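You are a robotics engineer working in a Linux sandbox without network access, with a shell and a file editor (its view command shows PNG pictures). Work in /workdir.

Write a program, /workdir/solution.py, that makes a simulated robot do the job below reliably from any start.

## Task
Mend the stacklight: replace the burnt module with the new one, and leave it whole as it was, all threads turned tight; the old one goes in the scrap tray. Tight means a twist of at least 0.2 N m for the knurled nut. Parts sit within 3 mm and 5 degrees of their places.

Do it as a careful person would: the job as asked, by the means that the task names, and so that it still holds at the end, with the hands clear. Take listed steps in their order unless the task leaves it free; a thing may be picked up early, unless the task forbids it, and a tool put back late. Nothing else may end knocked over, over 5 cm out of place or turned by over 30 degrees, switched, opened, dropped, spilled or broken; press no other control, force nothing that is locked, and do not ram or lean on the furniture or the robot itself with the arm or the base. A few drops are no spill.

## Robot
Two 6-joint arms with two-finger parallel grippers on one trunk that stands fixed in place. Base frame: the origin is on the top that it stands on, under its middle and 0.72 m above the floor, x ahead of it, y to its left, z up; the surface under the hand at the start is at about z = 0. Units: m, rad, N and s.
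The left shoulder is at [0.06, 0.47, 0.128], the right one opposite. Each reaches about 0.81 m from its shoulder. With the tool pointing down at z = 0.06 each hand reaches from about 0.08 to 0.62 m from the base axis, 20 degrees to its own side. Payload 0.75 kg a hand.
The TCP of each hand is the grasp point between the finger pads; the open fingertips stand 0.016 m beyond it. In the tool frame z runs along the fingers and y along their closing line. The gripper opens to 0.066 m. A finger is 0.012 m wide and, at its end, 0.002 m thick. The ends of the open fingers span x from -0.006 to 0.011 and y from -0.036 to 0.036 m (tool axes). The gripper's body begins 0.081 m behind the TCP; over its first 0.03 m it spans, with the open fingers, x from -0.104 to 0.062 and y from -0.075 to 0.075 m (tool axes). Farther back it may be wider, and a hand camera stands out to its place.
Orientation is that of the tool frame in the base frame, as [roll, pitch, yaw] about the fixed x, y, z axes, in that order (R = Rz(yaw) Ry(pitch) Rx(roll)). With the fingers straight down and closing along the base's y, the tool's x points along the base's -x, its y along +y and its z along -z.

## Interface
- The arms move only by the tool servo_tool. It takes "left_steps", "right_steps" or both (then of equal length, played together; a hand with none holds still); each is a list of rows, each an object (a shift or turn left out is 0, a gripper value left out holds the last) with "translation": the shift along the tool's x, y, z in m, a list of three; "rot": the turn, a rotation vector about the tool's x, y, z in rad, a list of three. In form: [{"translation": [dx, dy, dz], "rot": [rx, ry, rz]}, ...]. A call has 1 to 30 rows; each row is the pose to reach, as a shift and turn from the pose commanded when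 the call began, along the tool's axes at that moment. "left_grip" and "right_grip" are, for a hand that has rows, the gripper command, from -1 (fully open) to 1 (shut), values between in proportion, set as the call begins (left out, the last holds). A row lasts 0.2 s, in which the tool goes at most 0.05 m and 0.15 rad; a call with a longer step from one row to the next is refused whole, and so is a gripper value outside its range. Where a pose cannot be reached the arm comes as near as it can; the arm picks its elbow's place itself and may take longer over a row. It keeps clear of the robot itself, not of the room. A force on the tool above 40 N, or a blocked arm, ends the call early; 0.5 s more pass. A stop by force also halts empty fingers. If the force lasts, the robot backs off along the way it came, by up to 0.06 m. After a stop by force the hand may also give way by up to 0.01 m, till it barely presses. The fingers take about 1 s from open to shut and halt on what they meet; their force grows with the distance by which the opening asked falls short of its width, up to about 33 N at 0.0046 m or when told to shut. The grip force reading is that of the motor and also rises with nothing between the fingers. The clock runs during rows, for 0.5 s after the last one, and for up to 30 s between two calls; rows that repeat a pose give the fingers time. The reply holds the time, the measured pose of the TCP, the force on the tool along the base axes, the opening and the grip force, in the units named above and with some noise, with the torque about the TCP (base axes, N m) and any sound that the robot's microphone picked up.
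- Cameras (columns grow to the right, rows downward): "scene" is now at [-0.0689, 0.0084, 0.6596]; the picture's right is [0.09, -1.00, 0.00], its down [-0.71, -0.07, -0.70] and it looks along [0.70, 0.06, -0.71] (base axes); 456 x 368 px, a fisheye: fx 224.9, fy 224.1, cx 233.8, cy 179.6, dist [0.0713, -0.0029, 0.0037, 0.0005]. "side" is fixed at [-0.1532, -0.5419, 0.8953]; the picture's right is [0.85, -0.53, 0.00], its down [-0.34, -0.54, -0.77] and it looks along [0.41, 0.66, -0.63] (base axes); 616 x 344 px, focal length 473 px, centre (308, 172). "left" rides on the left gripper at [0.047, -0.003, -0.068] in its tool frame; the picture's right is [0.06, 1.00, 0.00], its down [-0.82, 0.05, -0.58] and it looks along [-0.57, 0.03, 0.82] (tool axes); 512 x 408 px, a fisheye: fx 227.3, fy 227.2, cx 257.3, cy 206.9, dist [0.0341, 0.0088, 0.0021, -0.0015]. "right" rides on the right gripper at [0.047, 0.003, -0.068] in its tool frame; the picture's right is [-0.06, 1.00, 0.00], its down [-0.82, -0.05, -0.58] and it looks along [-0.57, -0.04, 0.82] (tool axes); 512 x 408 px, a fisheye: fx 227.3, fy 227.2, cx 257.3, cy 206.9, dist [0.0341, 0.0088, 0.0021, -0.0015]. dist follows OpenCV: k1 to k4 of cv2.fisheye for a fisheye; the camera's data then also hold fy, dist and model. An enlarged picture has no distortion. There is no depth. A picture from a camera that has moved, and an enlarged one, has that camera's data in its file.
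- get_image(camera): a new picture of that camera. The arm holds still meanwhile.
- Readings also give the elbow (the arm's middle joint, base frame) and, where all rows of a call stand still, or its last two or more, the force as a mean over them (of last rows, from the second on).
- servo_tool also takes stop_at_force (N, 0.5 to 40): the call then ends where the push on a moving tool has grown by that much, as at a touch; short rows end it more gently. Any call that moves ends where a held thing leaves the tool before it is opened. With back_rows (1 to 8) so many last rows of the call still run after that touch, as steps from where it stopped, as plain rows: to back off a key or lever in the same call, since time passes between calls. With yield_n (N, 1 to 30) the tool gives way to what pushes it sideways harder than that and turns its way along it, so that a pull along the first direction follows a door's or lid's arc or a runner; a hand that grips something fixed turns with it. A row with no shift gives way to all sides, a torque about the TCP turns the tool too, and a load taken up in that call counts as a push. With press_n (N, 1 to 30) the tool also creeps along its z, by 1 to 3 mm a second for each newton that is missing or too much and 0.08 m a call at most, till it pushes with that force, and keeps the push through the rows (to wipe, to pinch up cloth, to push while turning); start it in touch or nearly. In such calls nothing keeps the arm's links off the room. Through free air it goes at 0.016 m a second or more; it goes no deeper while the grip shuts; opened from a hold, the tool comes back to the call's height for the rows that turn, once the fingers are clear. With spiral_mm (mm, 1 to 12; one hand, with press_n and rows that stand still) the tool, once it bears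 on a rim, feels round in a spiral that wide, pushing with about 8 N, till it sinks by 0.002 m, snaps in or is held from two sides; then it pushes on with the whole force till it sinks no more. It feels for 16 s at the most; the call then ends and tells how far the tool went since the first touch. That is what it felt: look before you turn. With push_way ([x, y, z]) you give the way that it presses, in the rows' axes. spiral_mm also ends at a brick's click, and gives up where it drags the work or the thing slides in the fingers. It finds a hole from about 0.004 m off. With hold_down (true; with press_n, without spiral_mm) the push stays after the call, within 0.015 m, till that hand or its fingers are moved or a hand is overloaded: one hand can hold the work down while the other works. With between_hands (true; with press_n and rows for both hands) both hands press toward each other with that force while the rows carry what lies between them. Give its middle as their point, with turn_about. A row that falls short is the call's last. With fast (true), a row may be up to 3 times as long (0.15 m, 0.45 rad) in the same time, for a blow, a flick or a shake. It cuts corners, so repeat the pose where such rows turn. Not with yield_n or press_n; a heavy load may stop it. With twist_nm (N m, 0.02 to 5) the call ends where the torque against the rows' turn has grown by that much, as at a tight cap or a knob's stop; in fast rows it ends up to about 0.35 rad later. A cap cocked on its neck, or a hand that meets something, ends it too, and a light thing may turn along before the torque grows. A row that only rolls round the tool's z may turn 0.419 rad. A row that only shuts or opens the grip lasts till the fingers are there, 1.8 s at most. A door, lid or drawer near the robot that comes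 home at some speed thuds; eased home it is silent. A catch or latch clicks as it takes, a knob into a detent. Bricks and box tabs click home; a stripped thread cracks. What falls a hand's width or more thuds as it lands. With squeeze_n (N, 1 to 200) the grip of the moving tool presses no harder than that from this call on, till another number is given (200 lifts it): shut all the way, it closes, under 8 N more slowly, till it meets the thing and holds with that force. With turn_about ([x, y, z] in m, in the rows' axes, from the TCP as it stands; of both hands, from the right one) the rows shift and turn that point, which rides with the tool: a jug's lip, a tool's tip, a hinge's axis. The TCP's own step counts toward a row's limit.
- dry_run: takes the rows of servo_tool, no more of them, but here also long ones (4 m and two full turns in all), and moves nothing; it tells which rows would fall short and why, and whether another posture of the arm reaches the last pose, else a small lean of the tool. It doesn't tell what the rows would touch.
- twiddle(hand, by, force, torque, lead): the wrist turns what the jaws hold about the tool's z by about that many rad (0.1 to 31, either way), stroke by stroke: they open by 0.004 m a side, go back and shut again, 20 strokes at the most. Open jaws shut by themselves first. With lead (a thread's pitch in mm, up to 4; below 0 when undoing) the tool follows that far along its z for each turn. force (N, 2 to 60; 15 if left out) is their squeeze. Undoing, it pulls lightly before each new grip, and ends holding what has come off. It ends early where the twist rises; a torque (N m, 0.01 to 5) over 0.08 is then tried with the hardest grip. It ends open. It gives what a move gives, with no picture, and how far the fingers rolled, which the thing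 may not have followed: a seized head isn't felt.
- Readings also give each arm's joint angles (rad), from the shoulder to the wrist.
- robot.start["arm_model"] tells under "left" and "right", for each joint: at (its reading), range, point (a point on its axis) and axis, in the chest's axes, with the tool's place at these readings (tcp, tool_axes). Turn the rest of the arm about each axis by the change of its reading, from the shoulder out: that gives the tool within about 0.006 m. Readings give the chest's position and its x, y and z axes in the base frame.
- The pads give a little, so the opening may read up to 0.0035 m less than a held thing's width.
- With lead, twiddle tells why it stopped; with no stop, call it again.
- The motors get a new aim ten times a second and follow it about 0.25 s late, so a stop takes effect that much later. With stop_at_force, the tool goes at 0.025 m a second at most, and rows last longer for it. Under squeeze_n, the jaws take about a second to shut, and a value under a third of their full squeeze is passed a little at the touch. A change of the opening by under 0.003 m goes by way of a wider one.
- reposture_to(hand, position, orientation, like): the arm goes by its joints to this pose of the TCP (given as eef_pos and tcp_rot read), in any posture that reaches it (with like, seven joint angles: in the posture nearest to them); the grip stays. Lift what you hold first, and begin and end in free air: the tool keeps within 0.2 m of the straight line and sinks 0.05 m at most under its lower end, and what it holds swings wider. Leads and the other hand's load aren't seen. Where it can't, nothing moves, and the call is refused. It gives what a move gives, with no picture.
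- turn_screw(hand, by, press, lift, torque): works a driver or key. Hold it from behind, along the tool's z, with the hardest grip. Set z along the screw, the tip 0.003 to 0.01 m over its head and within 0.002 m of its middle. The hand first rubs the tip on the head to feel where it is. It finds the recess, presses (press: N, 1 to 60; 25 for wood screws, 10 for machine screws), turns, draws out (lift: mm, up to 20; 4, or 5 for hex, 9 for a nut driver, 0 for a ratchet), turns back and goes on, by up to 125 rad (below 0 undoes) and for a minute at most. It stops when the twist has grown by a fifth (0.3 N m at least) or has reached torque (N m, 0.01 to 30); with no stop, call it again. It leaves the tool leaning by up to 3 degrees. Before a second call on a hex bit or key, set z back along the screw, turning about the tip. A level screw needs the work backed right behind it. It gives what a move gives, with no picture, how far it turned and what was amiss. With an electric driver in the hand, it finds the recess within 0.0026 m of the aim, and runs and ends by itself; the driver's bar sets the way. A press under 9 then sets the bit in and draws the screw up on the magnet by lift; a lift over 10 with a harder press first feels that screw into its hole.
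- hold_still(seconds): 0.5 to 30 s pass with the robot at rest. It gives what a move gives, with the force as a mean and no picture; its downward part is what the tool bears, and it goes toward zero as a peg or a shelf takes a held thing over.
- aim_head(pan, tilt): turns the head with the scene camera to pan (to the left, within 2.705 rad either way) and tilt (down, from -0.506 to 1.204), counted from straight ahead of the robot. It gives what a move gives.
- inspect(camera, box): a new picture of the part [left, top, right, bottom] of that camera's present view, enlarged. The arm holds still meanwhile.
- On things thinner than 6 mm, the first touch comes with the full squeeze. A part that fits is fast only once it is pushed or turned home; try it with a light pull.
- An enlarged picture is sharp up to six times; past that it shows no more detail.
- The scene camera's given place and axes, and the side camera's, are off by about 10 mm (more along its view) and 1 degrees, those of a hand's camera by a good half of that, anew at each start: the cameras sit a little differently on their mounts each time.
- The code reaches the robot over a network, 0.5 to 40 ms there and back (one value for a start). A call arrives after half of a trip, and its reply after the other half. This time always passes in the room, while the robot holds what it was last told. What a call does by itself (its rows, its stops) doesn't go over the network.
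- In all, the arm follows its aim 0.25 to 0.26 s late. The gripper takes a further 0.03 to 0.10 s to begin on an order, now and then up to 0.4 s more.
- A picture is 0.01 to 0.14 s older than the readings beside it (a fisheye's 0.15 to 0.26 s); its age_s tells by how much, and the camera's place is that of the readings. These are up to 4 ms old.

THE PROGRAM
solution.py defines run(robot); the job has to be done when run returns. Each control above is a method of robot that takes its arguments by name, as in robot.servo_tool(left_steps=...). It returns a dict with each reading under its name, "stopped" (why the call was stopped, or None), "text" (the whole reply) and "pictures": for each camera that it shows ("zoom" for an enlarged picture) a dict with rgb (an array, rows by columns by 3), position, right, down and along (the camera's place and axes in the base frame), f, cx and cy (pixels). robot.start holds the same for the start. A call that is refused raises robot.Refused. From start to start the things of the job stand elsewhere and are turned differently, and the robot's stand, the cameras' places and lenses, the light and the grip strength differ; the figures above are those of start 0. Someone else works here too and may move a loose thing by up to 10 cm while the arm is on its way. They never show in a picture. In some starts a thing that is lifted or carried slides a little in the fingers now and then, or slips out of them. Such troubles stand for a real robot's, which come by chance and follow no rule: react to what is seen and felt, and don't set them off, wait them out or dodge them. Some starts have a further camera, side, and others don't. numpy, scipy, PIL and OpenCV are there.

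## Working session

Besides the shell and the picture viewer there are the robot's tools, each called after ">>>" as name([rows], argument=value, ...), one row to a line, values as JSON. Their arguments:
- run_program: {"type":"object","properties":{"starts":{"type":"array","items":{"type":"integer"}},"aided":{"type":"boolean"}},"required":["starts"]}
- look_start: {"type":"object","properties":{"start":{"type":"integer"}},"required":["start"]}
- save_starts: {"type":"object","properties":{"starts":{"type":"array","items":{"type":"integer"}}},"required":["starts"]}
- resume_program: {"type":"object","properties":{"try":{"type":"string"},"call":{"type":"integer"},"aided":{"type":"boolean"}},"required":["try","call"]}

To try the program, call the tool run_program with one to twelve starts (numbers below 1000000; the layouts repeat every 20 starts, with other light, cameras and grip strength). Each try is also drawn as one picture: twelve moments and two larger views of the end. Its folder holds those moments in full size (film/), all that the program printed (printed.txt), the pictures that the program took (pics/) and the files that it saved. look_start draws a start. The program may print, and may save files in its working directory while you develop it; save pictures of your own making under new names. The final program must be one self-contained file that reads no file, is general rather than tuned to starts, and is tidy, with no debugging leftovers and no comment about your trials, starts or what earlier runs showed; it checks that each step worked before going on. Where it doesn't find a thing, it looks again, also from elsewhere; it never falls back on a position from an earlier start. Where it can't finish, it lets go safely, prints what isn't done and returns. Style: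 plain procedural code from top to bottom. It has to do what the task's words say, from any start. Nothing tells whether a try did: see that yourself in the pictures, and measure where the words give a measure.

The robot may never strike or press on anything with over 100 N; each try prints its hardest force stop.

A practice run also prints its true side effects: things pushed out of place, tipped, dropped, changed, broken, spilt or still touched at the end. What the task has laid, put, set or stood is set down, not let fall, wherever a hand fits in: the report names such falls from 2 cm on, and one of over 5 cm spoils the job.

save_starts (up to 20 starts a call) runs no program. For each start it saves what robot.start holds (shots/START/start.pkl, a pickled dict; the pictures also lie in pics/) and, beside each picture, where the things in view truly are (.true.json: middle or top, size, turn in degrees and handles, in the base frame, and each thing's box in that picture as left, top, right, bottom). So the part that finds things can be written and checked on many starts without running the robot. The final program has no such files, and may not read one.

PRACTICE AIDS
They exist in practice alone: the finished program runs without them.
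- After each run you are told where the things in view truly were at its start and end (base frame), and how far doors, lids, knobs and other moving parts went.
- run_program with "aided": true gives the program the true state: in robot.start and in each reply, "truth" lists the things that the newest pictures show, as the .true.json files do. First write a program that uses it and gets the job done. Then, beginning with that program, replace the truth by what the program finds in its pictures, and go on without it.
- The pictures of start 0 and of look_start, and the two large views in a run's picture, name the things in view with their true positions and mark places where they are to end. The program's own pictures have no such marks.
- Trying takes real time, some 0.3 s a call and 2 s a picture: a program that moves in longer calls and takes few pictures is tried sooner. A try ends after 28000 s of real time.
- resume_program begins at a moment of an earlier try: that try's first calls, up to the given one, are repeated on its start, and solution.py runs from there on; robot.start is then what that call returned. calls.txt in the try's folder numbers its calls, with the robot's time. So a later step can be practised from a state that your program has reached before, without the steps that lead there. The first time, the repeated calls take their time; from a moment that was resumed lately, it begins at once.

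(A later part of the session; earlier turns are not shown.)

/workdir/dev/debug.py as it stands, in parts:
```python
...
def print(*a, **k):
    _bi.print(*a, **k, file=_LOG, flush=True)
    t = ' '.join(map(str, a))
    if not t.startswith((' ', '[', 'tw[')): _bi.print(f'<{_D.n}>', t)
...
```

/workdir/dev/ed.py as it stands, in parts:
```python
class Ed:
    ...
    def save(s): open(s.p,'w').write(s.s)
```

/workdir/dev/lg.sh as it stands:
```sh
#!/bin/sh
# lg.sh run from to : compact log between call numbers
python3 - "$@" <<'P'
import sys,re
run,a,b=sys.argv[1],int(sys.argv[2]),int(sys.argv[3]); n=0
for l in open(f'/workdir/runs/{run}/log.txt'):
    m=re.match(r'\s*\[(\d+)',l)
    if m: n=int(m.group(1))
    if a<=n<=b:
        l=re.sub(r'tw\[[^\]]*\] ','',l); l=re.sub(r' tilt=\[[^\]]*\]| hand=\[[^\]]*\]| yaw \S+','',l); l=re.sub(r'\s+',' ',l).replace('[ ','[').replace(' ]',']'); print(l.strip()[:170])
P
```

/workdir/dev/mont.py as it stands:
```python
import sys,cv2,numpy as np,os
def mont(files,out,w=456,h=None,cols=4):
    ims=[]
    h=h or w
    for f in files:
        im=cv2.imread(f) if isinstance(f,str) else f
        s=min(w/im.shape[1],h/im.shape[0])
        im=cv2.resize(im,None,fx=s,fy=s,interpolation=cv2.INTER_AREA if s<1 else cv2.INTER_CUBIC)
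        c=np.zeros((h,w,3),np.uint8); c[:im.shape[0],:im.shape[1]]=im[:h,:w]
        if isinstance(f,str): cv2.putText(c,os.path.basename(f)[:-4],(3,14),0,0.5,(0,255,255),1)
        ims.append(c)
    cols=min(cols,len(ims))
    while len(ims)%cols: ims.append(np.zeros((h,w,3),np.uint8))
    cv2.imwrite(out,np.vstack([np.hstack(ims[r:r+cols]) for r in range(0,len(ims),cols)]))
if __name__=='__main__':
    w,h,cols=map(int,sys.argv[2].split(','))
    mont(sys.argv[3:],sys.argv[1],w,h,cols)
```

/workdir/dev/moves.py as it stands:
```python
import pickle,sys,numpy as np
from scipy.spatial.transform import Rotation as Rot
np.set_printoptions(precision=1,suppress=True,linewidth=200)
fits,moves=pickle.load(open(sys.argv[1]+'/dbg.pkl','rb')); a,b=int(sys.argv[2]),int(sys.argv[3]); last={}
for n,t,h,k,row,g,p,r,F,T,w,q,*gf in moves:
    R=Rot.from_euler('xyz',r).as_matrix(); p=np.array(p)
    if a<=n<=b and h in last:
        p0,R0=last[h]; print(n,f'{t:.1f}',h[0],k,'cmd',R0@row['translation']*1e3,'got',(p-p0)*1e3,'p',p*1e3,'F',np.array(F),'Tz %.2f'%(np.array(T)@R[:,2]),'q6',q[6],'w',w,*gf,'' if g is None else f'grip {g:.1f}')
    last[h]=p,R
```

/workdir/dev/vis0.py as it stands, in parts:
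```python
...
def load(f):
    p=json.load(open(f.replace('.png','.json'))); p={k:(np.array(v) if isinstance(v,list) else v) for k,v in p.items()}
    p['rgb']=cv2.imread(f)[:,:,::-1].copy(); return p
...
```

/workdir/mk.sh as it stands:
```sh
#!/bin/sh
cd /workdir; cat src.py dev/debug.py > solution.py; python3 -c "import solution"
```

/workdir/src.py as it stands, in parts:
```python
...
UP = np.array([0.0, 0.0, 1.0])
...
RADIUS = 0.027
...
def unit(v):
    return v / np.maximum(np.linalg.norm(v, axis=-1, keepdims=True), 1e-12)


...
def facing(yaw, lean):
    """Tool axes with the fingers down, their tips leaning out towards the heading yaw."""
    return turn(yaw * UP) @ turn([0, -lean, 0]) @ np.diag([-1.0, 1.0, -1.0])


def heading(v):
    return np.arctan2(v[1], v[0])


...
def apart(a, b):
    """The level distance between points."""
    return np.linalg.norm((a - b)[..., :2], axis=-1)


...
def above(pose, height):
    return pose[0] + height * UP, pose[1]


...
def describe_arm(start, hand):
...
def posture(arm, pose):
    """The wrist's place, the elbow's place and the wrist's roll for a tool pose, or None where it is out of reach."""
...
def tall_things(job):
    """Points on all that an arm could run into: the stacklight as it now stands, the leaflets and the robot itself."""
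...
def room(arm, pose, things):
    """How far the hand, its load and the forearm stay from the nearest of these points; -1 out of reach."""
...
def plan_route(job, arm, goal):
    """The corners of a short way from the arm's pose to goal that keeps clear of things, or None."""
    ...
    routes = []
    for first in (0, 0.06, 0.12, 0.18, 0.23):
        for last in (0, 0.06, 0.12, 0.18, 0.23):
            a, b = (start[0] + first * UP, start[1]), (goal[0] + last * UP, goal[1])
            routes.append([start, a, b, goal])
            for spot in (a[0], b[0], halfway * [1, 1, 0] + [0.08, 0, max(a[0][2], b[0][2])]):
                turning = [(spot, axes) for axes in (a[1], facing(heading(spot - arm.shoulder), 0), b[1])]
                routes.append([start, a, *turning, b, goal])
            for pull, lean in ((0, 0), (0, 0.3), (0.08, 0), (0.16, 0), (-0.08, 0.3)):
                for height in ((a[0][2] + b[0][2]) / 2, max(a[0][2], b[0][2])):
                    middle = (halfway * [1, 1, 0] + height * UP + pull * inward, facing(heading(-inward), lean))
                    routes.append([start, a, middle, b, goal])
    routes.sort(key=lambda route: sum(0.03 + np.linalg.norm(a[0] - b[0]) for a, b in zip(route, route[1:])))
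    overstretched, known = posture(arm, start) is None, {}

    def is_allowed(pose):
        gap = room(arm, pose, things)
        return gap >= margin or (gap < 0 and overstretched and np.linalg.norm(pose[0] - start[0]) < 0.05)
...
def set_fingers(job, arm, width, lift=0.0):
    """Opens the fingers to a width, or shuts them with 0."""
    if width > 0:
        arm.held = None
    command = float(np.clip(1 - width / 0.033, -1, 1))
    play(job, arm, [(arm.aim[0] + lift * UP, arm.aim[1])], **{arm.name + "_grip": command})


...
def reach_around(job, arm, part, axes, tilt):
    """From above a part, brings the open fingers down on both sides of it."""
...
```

View /tmp/a.png

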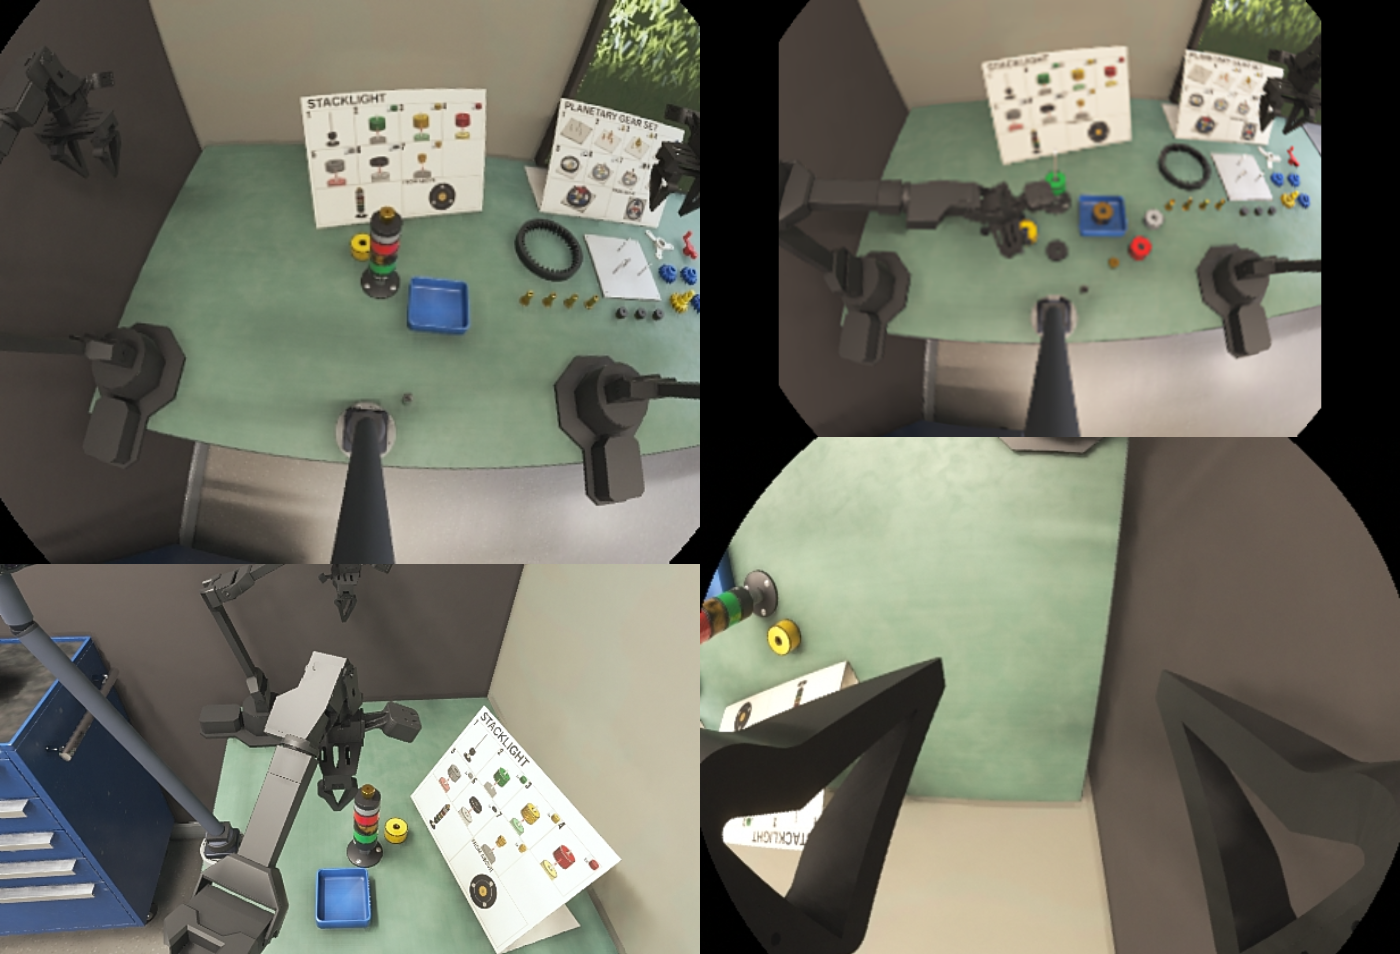

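```bash
cd /workdir && python3 - <<'EOF'
from dev.ed import Ed
e=Ed()
e.sub('''FOREARM_RADIUS = 0.04
NEAREST_WALL = 0.115
''','''FOREARM_RADIUS = 0.04

# How near to a shoulder a side wall can stand, and how far from it the elbow and the wrist are kept.
NEAREST_WALL = 0.115
ELBOW_ROOM = 0.095
WRIST_ROOM = 0.125
''')
e.sub('''    """How far the mat reaches beyond an arm's shoulder, where a wall may stand."""
''','''    """How far beyond an arm's shoulder no wall stands: as far as the mat shows, less the camera's error."""
''')
e.sub('''    return max([NEAREST_WALL, *out[mat > 0.15]])
''','''    return max([NEAREST_WALL, *(out[mat > 0.15] - 0.04)])
''')
e.sub('''home=(shoulder * [1, 1, 0] + [0.24, 0, 0.33], facing(0, 0)), aim=(position, axes), camera=camera,
                  mount=((camera.position - position) @ axes, axes.T @ camera.axes), camera_error=None, held=None,
                  outboard=NEAREST_WALL)''','''home=(shoulder * [1, 0.95, 0] + [0.25, 0, 0.33], facing(0, 0)), aim=(position, axes), camera=camera,
                  mount=((camera.position - position) @ axes, axes.T @ camera.axes), camera_error=None, held=None,
                  outboard=NEAREST_WALL)''')
e.sub('''max(abs(elbow[1]) + 0.075, abs(wrist[1]) + 0.11)''','''max(abs(elbow[1]) + ELBOW_ROOM, abs(wrist[1]) + WRIST_ROOM)''')
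e.sub('''        arm, axes = hover
        reach_around(job, arm, part, axes, 0.03)
''','''        arm, axes = hover
        narrow_fingers(job, arm, part)
        reach_around(job, arm, part, axes, 0.03)
''')
e.sub('''    if part.name == "nut":
        set_fingers(job, arm, 0.048)
    reach_down(''','''    narrow_fingers(job, arm, part)
    reach_down(''')
e.sub('''def reach_down(job, arm, part''','''def narrow_fingers(job, arm, part):
    """Opens the fingers no wider than a small part needs, so that they miss what lies beside it."""
    if part.radius < RADIUS:
        set_fingers(job, arm, 2 * part.radius + 0.022)


def reach_down(job, arm, part''')
e.save()
EOF
awk 'length>120' src.py; cat > dev/wall.py <<'EOF'
import pickle,sys,time,numpy as np
sys.path.insert(0,'/workdir')
import src as S
np.set_printoptions(precision=3,suppress=True,linewidth=200)
job=pickle.load(open('runs/047_start11229/job.pkl','rb'))
st=pickle.load(open('shots/9/start.pkl','rb'))
rng=np.random.default_rng(0)
arm=job.arms['left']; arm.home=S.describe_arm(st,'left').home; arm.outboard=S.NEAREST_WALL; arm.held=None
for n,p in job.parts.items(): p.place='stack' if n=='green module' else 'bench'
things=S.tall_things(job)
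print('home',arm.home[0],S.posture(arm,arm.home),S.room(arm,arm.home,things))
poses=[]
while len(poses)<150:
    p=np.array([rng.uniform(.1,.45),rng.uniform(-.1,.35),rng.uniform(.08,.11)])
    pose=(p,S.facing(S.heading(p-arm.shoulder)+rng.uniform(-2.6,2.6),np.radians(rng.choice([0,0,15,-15,25,-25,35,-35]))))
    if min(S.room(arm,S.above(pose,z),things) for z in (-0.06,-0.03,0))>0.01: poses.append(pose)
bad=0;t=time.time()
for pose in poses:
    arm.aim=arm.home; a=S.plan_route(job,arm,pose)
    arm.aim=pose; b=S.plan_route(job,arm,arm.home)
    if a is None or b is None:
        bad+=1; print(pose[0],pose[1][:,2],'r %.2f'%S.apart(pose[0],arm.shoulder),a is None,b is None,S.posture(arm,pose).elbow)
print('no route',bad,'of',len(poses),time.time()-t)
EOF
python3 dev/wall.py
```

```text
home [0.31  0.446 0.33 ] namespace(wrist=array([0.31 , 0.446, 0.53 ]), elbow=array([0.028, 0.473, 0.432]), roll=np.float64(0.09336521552126892)) 0.1
[0.123 0.276 0.091] [ 0.321  0.475 -0.819] r 0.20 True True [0.06  0.424 0.43 ]
[0.114 0.22  0.097] [ 0.399  0.14  -0.906] r 0.26 True True [0.058 0.448 0.433]
[0.145 0.227 0.088] [ 0.549  0.168 -0.819] r 0.26 True True [0.057 0.433 0.431]
[0.158 0.263 0.081] [ 0.054  0.253 -0.966] r 0.23 True True [0.066 0.453 0.433]
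[0.196 0.322 0.081] [ 0.448  0.358 -0.819] r 0.20 True True [0.058 0.478 0.434]
[0.161 0.283 0.107] [-0.568  0.082 -0.819] r 0.21 True True [0.09  0.441 0.431]
[0.1   0.184 0.089] [ 0.187 -0.179 -0.966] r 0.29 True True [0.06  0.479 0.434]
[0.139 0.246 0.081] [ 0.492  0.295 -0.819] r 0.24 True True [0.057 0.422 0.43 ]
[0.221 0.211 0.11 ] [ 0.573  0.02  -0.819] r 0.30 True True [0.062 0.457 0.433]
[0.103 0.253 0.092] [-0.406  0.116 -0.906] r 0.22 True True [0.068 0.454 0.433]
[0.167 0.214 0.08 ] [ 0.  0. -1.] r 0.28 True True [0.068 0.452 0.433]
[0.128 0.106 0.089] [ 0.39  -0.421 -0.819] r 0.37 True True [0.059 0.431 0.431]
no route 12 of 150 29.757888555526733
```

```bash
cd /workdir && python3 - <<'EOF'
from dev.ed import Ed
e=Ed()
e.sub('''            for pull, lean in ((0, 0), (0, 0.3), (0.08, 0), (0.16, 0), (-0.08, 0.3)):
''','''            outer = [unit((p - arm.shoulder) * [1, 1, 0]) for p in (a[0], halfway, b[0])]
            arc = [(arm.shoulder * [1, 1, 0] + 0.29 * out + max(a[0][2], b[0][2]) * UP, facing(heading(out), 0))
                   for out in outer]
            routes += [[start, a, *arc, b, goal], [start, a, (arc[0][0], a[1]), *arc, (arc[2][0], b[1]), b, goal]]
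            for pull, lean in ((0, 0), (0, 0.3), (0.08, 0), (0.16, 0), (-0.08, 0.3)):
''')
e.save()
EOF
awk 'length>120' src.py; python3 dev/wall.py
```

```text
home [0.31  0.446 0.33 ] namespace(wrist=array([0.31 , 0.446, 0.53 ]), elbow=array([0.028, 0.473, 0.432]), roll=np.float64(0.09336521552126892)) 0.1
[0.196 0.322 0.081] [ 0.448  0.358 -0.819] r 0.20 True True [0.058 0.478 0.434]
[0.1   0.184 0.089] [ 0.187 -0.179 -0.966] r 0.29 True True [0.06  0.479 0.434]
[0.221 0.211 0.11 ] [ 0.573  0.02  -0.819] r 0.30 True True [0.062 0.457 0.433]
[0.128 0.106 0.089] [ 0.39  -0.421 -0.819] r 0.37 True True [0.059 0.431 0.431]
no route 4 of 150 45.51346445083618
```

```bash
cd /workdir && cp src.py dev/src_v048.py && ./mk.sh && echo built
```

```text
built
```

>>> run_program(starts=[11229,29,69,89,249,104], aided=true)

```text
start 11229: the program ran to its end; ended at 1006 s after 761 calls; force stops 0; side effects: none; picture: runs/048_start11229/film.png
truly, at the start (base frame, m): green module middle [0.316, -0.01, 0.086], turned -90.0 degrees; new module middle [0.394, 0.034, 0.016], turned 146.0 degrees; red module middle [0.316, -0.01, 0.15], turned -90.0 degrees; buzzer module middle [0.316, -0.01, 0.177], turned -90.0 degrees; stacklight cover middle [0.316, -0.01, 0.193], turned -90.0 degrees; knurled nut middle [0.316, -0.01, 0.21], turned -90.0 degrees; burnt module middle [0.316, -0.01, 0.118], turned -90.0 degrees; scrap tray top [0.258, -0.129, 0.004], turned 88.0 degrees; flanged bush middle [0.291, -0.498, 0.018], turned -90.0 degrees; flanged bush middle [0.291, -0.442, 0.018], turned -90.0 degrees; flanged bush middle [0.291, -0.386, 0.018], turned -90.0 degrees; thumb nut middle [0.266, -0.58, 0.011], turned -90.0 degrees; flanged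 bush middle [0.291, -0.33, 0.018], turned -90.0 degrees; ring gear middle [0.436, -0.42, 0.012], turned -90.0 degrees
truly, at the end (base frame, m): green module middle [0.316, -0.01, 0.086], turned -91.0 degrees; new module middle [0.316, -0.01, 0.118], turned -38.0 degrees; red module middle [0.315, -0.01, 0.15], turned -69.0 degrees; buzzer module middle [0.315, -0.01, 0.177], turned -111.0 degrees; stacklight cover middle [0.317, -0.01, 0.193], turned 108.0 degrees; knurled nut middle [0.316, -0.01, 0.21], turned -127.0 degrees; burnt module middle [0.263, -0.132, 0.02], turned -92.0 degrees; scrap tray top [0.258, -0.129, 0.004], turned 88.0 degrees; flanged bush middle [0.291, -0.442, 0.018], turned -90.0 degrees; flanged bush middle [0.291, -0.498, 0.018], turned -90.0 degrees; flanged bush middle [0.291, -0.386, 0.018], turned -90.0 degrees; flanged bush middle [0.291, -0.33, 0.018], turned -90.0 degrees; ring gear middle [0.436, -0.42, 0.012], turned -90.0 degrees; thumb nut middle [0.266, -0.58, 0.011], turned -90.0 degrees
<341> Setback: the new module is no longer under the hand.
<759> The stacklight is mended. Its nut is turned to 0.48 N m.
<761> END t 1005.5 calls 761

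start 29: the program ran to its end; ended at 962 s after 738 calls; force stops 0; side effects: none; picture: runs/048_start29/film.png
truly, at the start (base frame, m): green module middle [0.316, -0.01, 0.086], turned -90.0 degrees; new module middle [0.394, 0.034, 0.016], turned 146.0 degrees; red module middle [0.316, -0.01, 0.15], turned -90.0 degrees; buzzer module middle [0.316, -0.01, 0.177], turned -90.0 degrees; stacklight cover middle [0.316, -0.01, 0.193], turned -90.0 degrees; knurled nut middle [0.316, -0.01, 0.21], turned -90.0 degrees; burnt module middle [0.316, -0.01, 0.118], turned -90.0 degrees; scrap tray top [0.258, -0.129, 0.004], turned 88.0 degrees; flanged bush middle [0.291, -0.498, 0.018], turned -90.0 degrees; flanged bush middle [0.291, -0.442, 0.018], turned -90.0 degrees; flanged bush middle [0.291, -0.386, 0.018], turned -90.0 degrees; thumb nut middle [0.266, -0.58, 0.011], turned -90.0 degrees; flanged bush middle [0.291, -0.33, 0.018], turned -90.0 degrees; ring gear middle [0.436, -0.42, 0.012], turned -90.0 degrees
truly, at the end (base frame, m): green module middle [0.317, -0.01, 0.086], turned -93.0 degrees; new module middle [0.316, -0.01, 0.118], turned -58.0 degrees; red module middle [0.315, -0.01, 0.15], turned -99.0 degrees; buzzer module middle [0.315, -0.01, 0.177], turned -128.0 degrees; stacklight cover middle [0.317, -0.01, 0.193], turned 152.0 degrees; knurled nut middle [0.316, -0.01, 0.21], turned -122.0 degrees; burnt module middle [0.264, -0.129, 0.02], turned -94.0 degrees; scrap tray top [0.258, -0.129, 0.004], turned 88.0 degrees; flanged bush middle [0.291, -0.442, 0.018], turned -90.0 degrees; flanged bush middle [0.291, -0.498, 0.018], turned -90.0 degrees; flanged bush middle [0.291, -0.386, 0.018],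 turned -90.0 degrees; flanged bush middle [0.291, -0.33, 0.018], turned -90.0 degrees; ring gear middle [0.436, -0.42, 0.012], turned -90.0 degrees; thumb nut middle [0.266, -0.58, 0.011], turned -90.0 degrees
<235> Setback: the fingers met something on the way to the red module.
<315> Setback: the new module is no longer under the hand.
<736> The stacklight is mended. Its nut is turned to 0.37 N m.
<738> END t 962.0 calls 738

start 69: the program ran to its end; ended at 1033 s after 810 calls; force stops 0; side effects: none; picture: runs/048_start69/film.png
truly, at the start (base frame, m): green module middle [0.316, -0.01, 0.086], turned -90.0 degrees; new module middle [0.394, 0.034, 0.016], turned 146.0 degrees; red module middle [0.316, -0.01, 0.15], turned -90.0 degrees; buzzer module middle [0.316, -0.01, 0.177], turned -90.0 degrees; stacklight cover middle [0.316, -0.01, 0.193], turned -90.0 degrees; knurled nut middle [0.316, -0.01, 0.21], turned -90.0 degrees; burnt module middle [0.316, -0.01, 0.118], turned -90.0 degrees; scrap tray top [0.258, -0.129, 0.004], turned 88.0 degrees; scrap tray middle [0.258, -0.129, 0.018], turned 88.0 degrees; flanged bush middle [0.291, -0.33, 0.018], turned -90.0 degrees; flanged bush middle [0.291, -0.386, 0.018], turned -90.0 degrees; flanged bush middle [0.291, -0.442, 0.018], turned -90.0 degrees; socket middle [0.066, -0.07, 0.014], turned -96.0 degrees; ring gear middle [0.436, -0.42, 0.012], turned -90.0 degrees; stacklight leaflet middle [0.593, -0.035, 0.133], turned -77.0 degrees
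truly, at the end (base frame, m): green module middle [0.316, -0.01, 0.086], turned -94.0 degrees; new module middle [0.316, -0.011, 0.118], turned -147.0 degrees; red module middle [0.316, -0.011, 0.15], turned -74.0 degrees; buzzer module middle [0.316, -0.011, 0.177], turned -171.0 degrees; stacklight cover middle [0.317, -0.01, 0.193], turned -143.0 degrees; knurled nut middle [0.316, -0.01, 0.21], turned -129.0 degrees; burnt module middle [0.257, -0.133, 0.02], turned -95.0 degrees; scrap tray top [0.258, -0.129, 0.004], turned 88.0 degrees; flanged bush middle [0.291, -0.442, 0.018], turned -90.0 degrees; flanged bush middle [0.291, -0.498, 0.018], turned -90.0 degrees; flanged bush middle [0.291, -0.386, 0.018], turned -90.0 degrees; flanged bush middle [0.291, -0.33, 0.018], turned -90.0 degrees; ring gear middle [0.436, -0.42, 0.012], turned -90.0 degrees; thumb nut middle [0.266, -0.58, 0.011], turned -90.0 degrees
<226> Setback: the red module is no longer under the hand.
<269> Setback: the burnt module is no longer under the hand.
<279> Setback: the burnt module is no longer under the hand.
<289> Setback: the burnt module is no longer under the hand.
<299> Setback: the burnt module is no longer under the hand.
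<314> Setback: the fingers hold the burnt module too high or too low.
<486> Setback: the buzzer is no longer under the hand.
<808> The stacklight is mended. Its nut is turned to 0.46 N m.
<810> END t 1033.4 calls 810

start 89: the program ran to its end; ended at 977 s after 715 calls; force stops 0; side effects: none; picture: runs/048_start89/film.png
truly, at the start (base frame, m): green module middle [0.316, -0.01, 0.086], turned -90.0 degrees; new module middle [0.394, 0.034, 0.016], turned 146.0 degrees; red module middle [0.316, -0.01, 0.15], turned -90.0 degrees; buzzer module middle [0.316, -0.01, 0.177], turned -90.0 degrees; stacklight cover middle [0.316, -0.01, 0.193], turned -90.0 degrees; knurled nut middle [0.316, -0.01, 0.21], turned -90.0 degrees; burnt module middle [0.316, -0.01, 0.118], turned -90.0 degrees; scrap tray top [0.258, -0.129, 0.004], turned 88.0 degrees; scrap tray middle [0.258, -0.129, 0.018], turned 88.0 degrees; flanged bush middle [0.291, -0.33, 0.018], turned -90.0 degrees; flanged bush middle [0.291, -0.386, 0.018], turned -90.0 degrees; stacklight leaflet middle [0.593, -0.035, 0.133], turned -77.0 degrees; flanged bush middle [0.291, -0.442, 0.018], turned -90.0 degrees; socket middle [0.066, -0.07, 0.014], turned -96.0 degrees; ring gear middle [0.436, -0.42, 0.012], turned -90.0 degrees
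truly, at the end (base frame, m): green module middle [0.316, -0.011, 0.086], turned -94.0 degrees; new module middle [0.316, -0.011, 0.118], turned -73.0 degrees; red module middle [0.316, -0.011, 0.15], turned -74.0 degrees; buzzer module middle [0.316, -0.011, 0.177], turned -145.0 degrees; stacklight cover middle [0.317, -0.009, 0.193], turned -62.0 degrees; knurled nut middle [0.316, -0.01, 0.21], turned -153.0 degrees; burnt module middle [0.26, -0.134, 0.02], turned -99.0 degrees; scrap tray top [0.259, -0.13, 0.004], turned 87.0 degrees; flanged bush middle [0.291, -0.442, 0.018], turned -90.0 degrees; flanged bush middle [0.291, -0.498, 0.018], turned -90.0 degrees; flanged bush middle [0.291, -0.386, 0.018], turned -90.0 degrees; flanged bush middle [0.291, -0.33, 0.018], turned -90.0 degrees; ring gear middle [0.436, -0.42, 0.012], turned -90.0 degrees; thumb nut middle [0.266, -0.58, 0.011], turned -90.0 degrees
<713> The stacklight is mended. Its nut is turned to 0.42 N m.
<715> END t 976.5 calls 715

start 249: the program ran to its end; ended at 941 s after 731 calls; force stops 0; side effects: none; picture: runs/048_start249/film.png
truly, at the start (base frame, m): green module middle [0.316, -0.01, 0.086], turned -90.0 degrees; new module middle [0.394, 0.034, 0.016], turned 146.0 degrees; red module middle [0.316, -0.01, 0.15], turned -90.0 degrees; buzzer module middle [0.316, -0.01, 0.177], turned -90.0 degrees; stacklight cover middle [0.316, -0.01, 0.193], turned -90.0 degrees; knurled nut middle [0.316, -0.01, 0.21], turned -90.0 degrees; burnt module middle [0.316, -0.01, 0.118], turned -90.0 degrees; scrap tray top [0.258, -0.129, 0.004], turned 88.0 degrees; scrap tray middle [0.258, -0.129, 0.018], turned 88.0 degrees; flanged bush middle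 [0.291, -0.33, 0.018], turned -90.0 degrees; flanged bush middle [0.291, -0.386, 0.018], turned -90.0 degrees; flanged bush middle [0.291, -0.442, 0.018], turned -90.0 degrees; stacklight leaflet middle [0.593, -0.035, 0.133], turned -77.0 degrees; socket middle [0.066, -0.07, 0.014], turned -96.0 degrees; ring gear middle [0.436, -0.42, 0.012], turned -90.0 degrees
truly, at the end (base frame, m): green module middle [0.317, -0.011, 0.086], turned -94.0 degrees; new module middle [0.316, -0.011, 0.118], turned -44.0 degrees; red module middle [0.316, -0.011, 0.15], turned -113.0 degrees; buzzer module middle [0.316, -0.011, 0.177], turned -133.0 degrees; stacklight cover middle [0.317, -0.01, 0.193], turned -13.0 degrees; knurled nut middle [0.316, -0.01, 0.21], turned -39.0 degrees; burnt module middle [0.262, -0.131, 0.02], turned -94.0 degrees; scrap tray top [0.258, -0.129, 0.004], turned 88.0 degrees; flanged bush middle [0.291, -0.442, 0.018], turned -90.0 degrees; flanged bush middle [0.291, -0.498, 0.018], turned -90.0 degrees; flanged bush middle [0.291, -0.386, 0.018], turned -90.0 degrees; flanged bush middle [0.291, -0.33, 0.018], turned -90.0 degrees; ring gear middle [0.436, -0.42, 0.012], turned -90.0 degrees; thumb nut middle [0.266, -0.58, 0.011], turned -90.0 degrees
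<729> The stacklight is mended. Its nut is turned to 0.35 N m.
<731> END t 940.6 calls 731

start 104: the program ran to its end; ended at 760 s after 618 calls; force stops 0; side effects: none; picture: runs/048_start104/film.png
truly, at the start (base frame, m): green module middle [0.266, 0.14, 0.086], turned -90.0 degrees; new module middle [0.21, 0.098, 0.016], turned 39.0 degrees; red module middle [0.266, 0.14, 0.15], turned -90.0 degrees; buzzer module middle [0.266, 0.14, 0.177], turned -90.0 degrees; stacklight cover middle [0.266, 0.14, 0.193], turned -90.0 degrees; knurled nut middle [0.266, 0.14, 0.21], turned -90.0 degrees; burnt module middle [0.266, 0.14, 0.118], turned -90.0 degrees; scrap tray top [0.341, -0.015, 0.004], turned -90.0 degrees; thumb nut middle [0.216, -0.43, 0.011], turned -90.0 degrees; flanged bush middle [0.241, -0.348, 0.018], turned -90.0 degrees; flanged bush middle [0.241, -0.292, 0.018], turned -90.0 degrees; ring gear middle [0.386, -0.27, 0.012], turned -90.0 degrees; gear set leaflet middle [0.615, -0.49, 0.133], turned -90.0 degrees; flanged bush middle [0.241, -0.236, 0.018], turned -90.0 degrees; flanged bush middle [0.241, -0.18, 0.018], turned -90.0 degrees; stacklight leaflet middle [0.571, 0.11, 0.133], turned -82.0 degrees
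truly, at the end (base frame, m): green module middle [0.266, 0.14, 0.086], turned -90.0 degrees; new module middle [0.266, 0.139, 0.118], turned -87.0 degrees; red module middle [0.266, 0.14, 0.15], turned -88.0 degrees; buzzer module middle [0.267, 0.141, 0.177], turned -93.0 degrees; stacklight cover middle [0.266, 0.14, 0.193], turned -90.0 degrees; knurled nut middle [0.266, 0.14, 0.21], turned 129.0 degrees; burnt module middle [0.342, -0.02, 0.02], turned 23.0 degrees; scrap tray top [0.341, -0.015, 0.004], turned -90.0 degrees; thumb nut middle [0.216, -0.43, 0.011], turned -90.0 degrees; flanged bush middle [0.241, -0.348, 0.018], turned -90.0 degrees; flanged bush middle [0.241, -0.292, 0.018], turned -90.0 degrees; ring gear middle [0.386, -0.27, 0.012], turned -90.0 degrees; flanged bush middle [0.241, -0.236, 0.018], turned -90.0 degrees; gear set leaflet middle [0.615, -0.49, 0.133], turned -90.0 degrees; flanged bush middle [0.241, -0.18, 0.018], turned -90.0 degrees
<616> The stacklight is mended. Its nut is turned to 0.39 N m.
<618> END t 760.4 calls 618
```

```bash
cd /workdir && cp src.py solution.py && grep -H "STOP" runs/048_*/log.txt | grep -v "torque grew\|stretched" | sed 's/tw\[[^]]*\] //g' | cut -c1-260 | head -20
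```

```text
runs/048_start89/log.txt:   [545] t=725.5 STOP stopped in row 3 (right hand): it sank and bears again, or is held from two sides; the commanded pose is now the measured one ['the right tool went since the first touch: [0.0003, 0.0003, -0.0052]']
```

```bash
cd /workdir && sed -n 1,14p runs/048_start69/log.txt | cut -c1-150; dev/lg.sh 048_start69 218 335 | grep -v regain; echo; dev/lg.sh 048_start29 222 252; cat dev/fits.py
```

```text
[0] t=0.0 find_stacklight
[6] t=3.9 choose_worker
   -> right [60. 15.]
   camera right [-6.6  1.3 13.2] 1.0
   [11] look nut q=0.88 d=[-5.2 -0.2  1.7] tilt=[ 2.  -1.7] hand=[15.5  5.4 49.9] true [0.316, -0.01, 0.21] yaw -90.0 tilt 0 err [-1.5 -1.9  1.8]
   upright [ 1.7 -1.6] 1.0
   [16] look nut q=0.87 d=[ 1.7  0.9 -0.6] tilt=[ 2.4 -0.8] hand=[ 7.6 -1.1 23.4] true [0.316, -0.01, 0.21] yaw -90.0 tilt 0 err [ 0.1 -1.2  1.1]
   upright [ 2.   -1.34] 1.0
   [21] look nut q=0.87 d=[-0.2  0.1  0. ] tilt=[ 2.2 -0.8] hand=[ 6.2  1.  22.5] true [0.316, -0.01, 0.21] yaw -90.0 tilt 0 err [-0.  -1.1  1.1]
   upright [ 1.94 -1.33] 1.0
[23] t=31.7 choose_worker
   -> right [60. 15.]
   -> scene_error [-0.0066 -0.0022  0.    ] nut [ 0.3164 -0.0112  0.2221]
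[23] t=31.7 unscrew
[220] t=328.0 take_off red module
[223] look red module q=0.88 d=[-0.9 -1.1 -1.] true [0.316, -0.01, 0.15] tilt 0 err [-2.8 -1. 3.1]
[226] look red module q=0.46 REJECT d=[-1. -6.8 5.7] true [0.316, -0.01, 0.15] tilt 0 err [-3.7 -7.2 8.8]
Setback: the red module is no longer under the hand.
[230] look red module q=0.86 d=[-1. -1.1 -1.2] true [0.316, -0.01, 0.15] tilt 0 err [-2.9 -1. 2.9]
[230] t=341.1 take_off red module
[233] look red module q=0.88 d=[-1. -1.2 -1.1] true [0.316, -0.01, 0.15] tilt 0 err [-2.9 -1.1 3.1]
[236] look red module q=0.81 d=[2.4 -1.3 -0.8] true [0.316, -0.01, 0.15] tilt 0 err [-0.5 -1.9 2.3]
[237-242] lower f0=3.9 lead=0.0 off=[0.6 -0.6 -0.] F=[7.5, 11.9, 2.9]
[245] look red module q=0.83 d=[1.2 -0.1 1.4] true [0.316, -0.011, 0.15] tilt 0 err [0.8 -1.4 2.4]
[248] look red module q=0.90 d=[0.5 -0.7 0.] true [0.316, -0.01, 0.264] tilt 1 err [0.6 -2.7 2.5]
[248] t=360.6 park right red module
[252] look red module q=0.89 d=[0.6 -0.6 -0.6] true [0.409, -0.136, 0.078] tilt 1 err [0.5 -1. 0.6]
[254-261] lower f0=3.6 lead=6.2 off=[2. 0.9 21.5] F=[-0.5, 1.4, 14.6]
[263] t=375.8 take_off burnt module
[266] look burnt module q=0.90 d=[-0.2 -1.1 -2.1] true [0.316, -0.011, 0.118] tilt 0 err [-3.3 0.8 2.2]
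[269] look burnt module q=0.42 REJECT d=[0.3 -7.1 6.7] true [0.316, -0.011, 0.118] tilt 0 err [-2.8 -6. 8.8]
Setback: the burnt module is no longer under the hand.
[273] look burnt module q=0.90 d=[-0.3 -1.2 -2.] true [0.316, -0.011, 0.118] tilt 0 err [-3.5 0.7 2.2]
[273] t=389.5 take_off burnt module
[276] look burnt module q=0.90 d=[-0.2 -1.1 -2.3] true [0.316, -0.011, 0.118] tilt 0 err [-3.4 0.8 1.9]
[279] look burnt module q=0.42 REJECT d=[0.3 -7.6 7.1] true [0.316, -0.011, 0.118] tilt 0 err [-3.1 -6.5 9.]
Setback: the burnt module is no longer under the hand.
[283] look burnt module q=0.90 d=[-0.4 -1.1 -1.9] true [0.316, -0.011, 0.118] tilt 0 err [-3.5 0.8 2.3]
[283] t=402.1 take_off burnt module
[286] look burnt module q=0.90 d=[-0.3 -1.1 -2.1] true [0.316, -0.011, 0.118] tilt 0 err [-3.5 0.8 2.1]
[289] look burnt module q=0.42 REJECT d=[0.3 -7.1 6.8] true [0.316, -0.011, 0.118] tilt 0 err [-3. -6. 8.9]
Setback: the burnt module is no longer under the hand.
[293] look burnt module q=0.89 d=[-0.2 -0.9 -2.4] true [0.316, -0.011, 0.118] tilt 0 err [-3.3 1. 1.8]
[293] t=414.4 take_off burnt module
[296] look burnt module q=0.88 d=[-0.2 -0.9 -2.4] true [0.316, -0.011, 0.118] tilt 0 err [-3.3 1. 1.8]
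[299] look burnt module q=0.40 REJECT d=[0.3 -7.4 6.9] true [0.316, -0.011, 0.118] tilt 0 err [-2.8 -6. 8.7]
Setback: the burnt module is no longer under the hand.
[303] look burnt module q=0.90 d=[-0.1 -1.1 -2.2] true [0.316, -0.011, 0.118] tilt 0 err [-3.2 0.8 2.]
[303] t=426.7 take_off burnt module
[306] look burnt module q=0.91 d=[-0.2 -1.1 -2.] true [0.316, -0.011, 0.118] tilt 0 err [-3.3 0.8 2.2]
[309] look burnt module q=0.71 d=[1.5 -5.1 4.4] true [0.316, -0.011, 0.118] tilt 0 err [-1.8 -4.3 6.6]
[310-311] lower f0=1.3 lead=0.0 off=[-1.1 0.4 0.1] F=[7.4, 13.2, 1.3]
[314] look burnt module q=0.82 d=[2.7 3.7 -4.9] true [0.316, -0.01, 0.118] tilt 0 err [0.1 -0.8 2.]
Setback: the fingers hold the burnt module too high or too low.
[319] look burnt module q=0.90 d=[-0.9 -0.8 -2.2] true [0.316, -0.01, 0.118] tilt 0 err [-3.9 0.1 2.]
[319] t=445.2 take_off burnt module
[322] look burnt module q=0.90 d=[-0.9 -0.8 -2.3] true [0.316, -0.01, 0.118] tilt 0 err [-3.9 0.1 1.9]
[325] look burnt module q=0.79 d=[2.7 -2.8 1.6] true [0.316, -0.01, 0.118] tilt 0 err [-1.2 -2.6 3.5]
[326-329] lower f0=2.0 lead=0.0 off=[-0.2 -0.4 -0.5] F=[6.7, 13.1, 1.6]
[332] look burnt module q=0.83 d=[1.4 0.9 -0.8] true [0.316, -0.011, 0.119] tilt 0 err [-0. -1.1 1.9]
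[335] look burnt module q=0.93 d=[0.6 0.1 0.4] true [0.318, -0.009, 0.264] tilt 1 err [-0.3 -2.4 2.1]
[335] t=464.7 scrap right burnt module

[226] t=333.1 take_off red module
[229] look red module q=0.89 d=[0.3 0.1 -2.4] true [0.317, -0.01, 0.15] tilt 0 err [-3.7 -1.2 3.1]
[232] look red module q=0.80 d=[2.4 -0.4 -0.5] true [0.317, -0.01, 0.15] tilt 0 err [-1.1 -1.3 2.6]
[233-235] lower f0=3.1 lead=11.1 off=[-5.4 2.2 20.1] F=[4.7, 13.1, 9.2]
Setback: the fingers met something on the way to the red module.
[235] t=345.2 regain_footing red module
[239] look red module q=0.88 d=[-0. -0.7 -2.7] true [0.317, -0.011, 0.15] tilt 0 err [-4. -0.9 2.8]
[239] t=348.9 take_off red module
[242] look red module q=0.89 d=[-0.1 -0.7 -2.8] true [0.317, -0.011, 0.15] tilt 0 err [-4. -0.8 2.7]
[245] look red module q=0.88 d=[2.7 -0.8 0.4] true [0.317, -0.011, 0.15] tilt 0 err [-1.3 -1.7 3.1]
[246-250] lower f0=2.6 lead=0.0 off=[0.1 -0.5 -0.5] F=[6.7, 13.2, 1.6]
import pickle,sys,cv2,numpy as np
from mont import mont
fits,moves=pickle.load(open(sys.argv[1]+'/dbg.pkl','rb'))
w,c=map(int,sys.argv[2].split(',')); sel=sys.argv[3:]; ims=[]
for f in fits:
    if sel and not any(s==str(f['n']) or (not s.isdigit() and s in f['tag']) for s in sel): continue
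    im=cv2.imdecode(f['png'],1)[:,:,::-1].copy()
    for u in f['uv']:
        if np.all(abs(u)<5000): cv2.circle(im,tuple(np.round(u*16).astype(int)),18,(255,0,255),-1,cv2.LINE_AA,4)
    cv2.putText(im,f"{f['n']} {f['tag']} {f['q']:.2f}",(4,22),0,0.8,(0,255,255),2); ims.append(im)
mont(ims,'dev/m.png',w,w,c)
```

```bash
cd /workdir && python3 dev/fits.py runs/048_start69 400,3 226 236 266 269 309 325 && python3 dev/moves.py runs/048_start29 228 250 | cut -c1-170; python3 dev/moves.py runs/048_start69 264 270 | cut -c1-170
```

```text
230 339.7 r 5 cmd [ -6.3   4.  -59.5] got [ -8.1   7.1 -68.1] p [312.   -7.7 187. ] F [ 8.8 15.7  3.6] Tz 0.01 q6 0.009 w 0.0661 0.0 
233 343.8 r 1 cmd [ 2.8 -3.  -4.2] got [-0.5 -0.7 -0.6] p [311.5  -8.4 186.4] F [ 7.4 14.3  6.7] Tz -0.01 q6 0.002 w 0.066 0.0 
234 344.5 r 1 cmd [ 2.8 -2.4 -4.2] got [ 0.  -0.2 -0.1] p [311.5  -8.6 186.3] F [ 5.2 13.1  6.5] Tz -0.03 q6 -0.003 w 0.0659 0.0 
235 345.2 r 1 cmd [ 2.9 -2.2 -4.2] got [-0.4 -0.4  0. ] p [311.1  -9.  186.3] F [ 4.7 13.1  9.2] Tz -0.07 q6 -0.017 w 0.0658 0.1 
236 346.9 r 6 cmd [-0.1 -0.6 72.1] got [ 8.  -6.9 70.9] p [319.1 -15.9 257.2] F [ -7.4 -13.   -7.1] Tz -0.01 q6 -0.009 w 0.066 0.0 
237 347.7 r 1 cmd [-2.5  3.9  0. ] got [-2.   3.1  0.9] p [317.1 -12.8 258.1] F [ -7.9 -14.5  -7.1] Tz -0.08 q6 0.005 w 0.066 0.0 
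240 350.4 r 1 cmd [0. 0. 0.] got [0.  0.2 0. ] p [317.1 -12.6 258.1] F [ -5.4 -11.1  -5.3] Tz -0.03 q6 0.005 w 0.066 0.1 
243 353.8 r 5 cmd [ -3.4   1.  -62.8] got [ -2.    3.5 -74.2] p [315.1  -9.1 183.9] F [ 8.8 15.5  3.1] Tz 0.02 q6 0.005 w 0.066 0.0 
246 356.6 r 1 cmd [ 1.5 -2.6 -4.1] got [ 0.  -2.5 -4.1] p [315.1 -11.6 179.8] F [ 8.7 15.1  2.6] Tz 0.01 q6 0.002 w 0.066 0.0 
247 357.3 r 1 cmd [ 1.4 -0.7 -4.1] got [ 1.4 -1.7 -4.3] p [316.5 -13.3 175.5] F [ 7.4 15.3  2.8] Tz 0.00 q6 -0.002 w 0.066 0.0 
248 358.1 r 1 cmd [ 0.1  0.7 -4. ] got [ 0.5  1.1 -0.4] p [317.  -12.2 175.1] F [ 6.5 12.5  2.3] Tz -0.01 q6 -0.002 w 0.066 0.0 
249 358.8 r 1 cmd [-0.3 -0.2 -4. ] got [-0.3 -0.6 -3.9] p [316.7 -12.8 171.2] F [ 6.6 11.8  3.3] Tz -0.01 q6 -0.002 w 0.066 0.0 
250 359.5 r 1 cmd [-0.2  0.3 -4. ] got [-0.1 -0.1 -5. ] p [316.6 -12.9 166.2] F [ 6.7 13.2  1.6] Tz -0.01 q6 -0.002 w 0.066 0.0 
264 378.5 r 10 cmd [-84.9 133.8 161. ] got [-87.9 131.5 174.3] p [317.5 -11.7 256.9] F [ -7.6 -13.1  -8. ] Tz -0.02 q6 0.005 w 0.0661 0.1 
267 382.1 r 8 cmd [ -3.8   0.2 -94.4] got [  -0.8    1.2 -104. ] p [316.7 -10.5 152.9] F [ 8.1 14.4  1.8] Tz -0.01 q6 0.0 w 0.0661 0.1 
270 387.6 r 8 cmd [ 0.1  2.3 94.4] got [ -2.3  -1.6 103.4] p [314.4 -12.1 256.3] F [ -7.4 -12.9  -8.4] Tz -0.02 q6 0.012 w 0.0661 0.0 
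```

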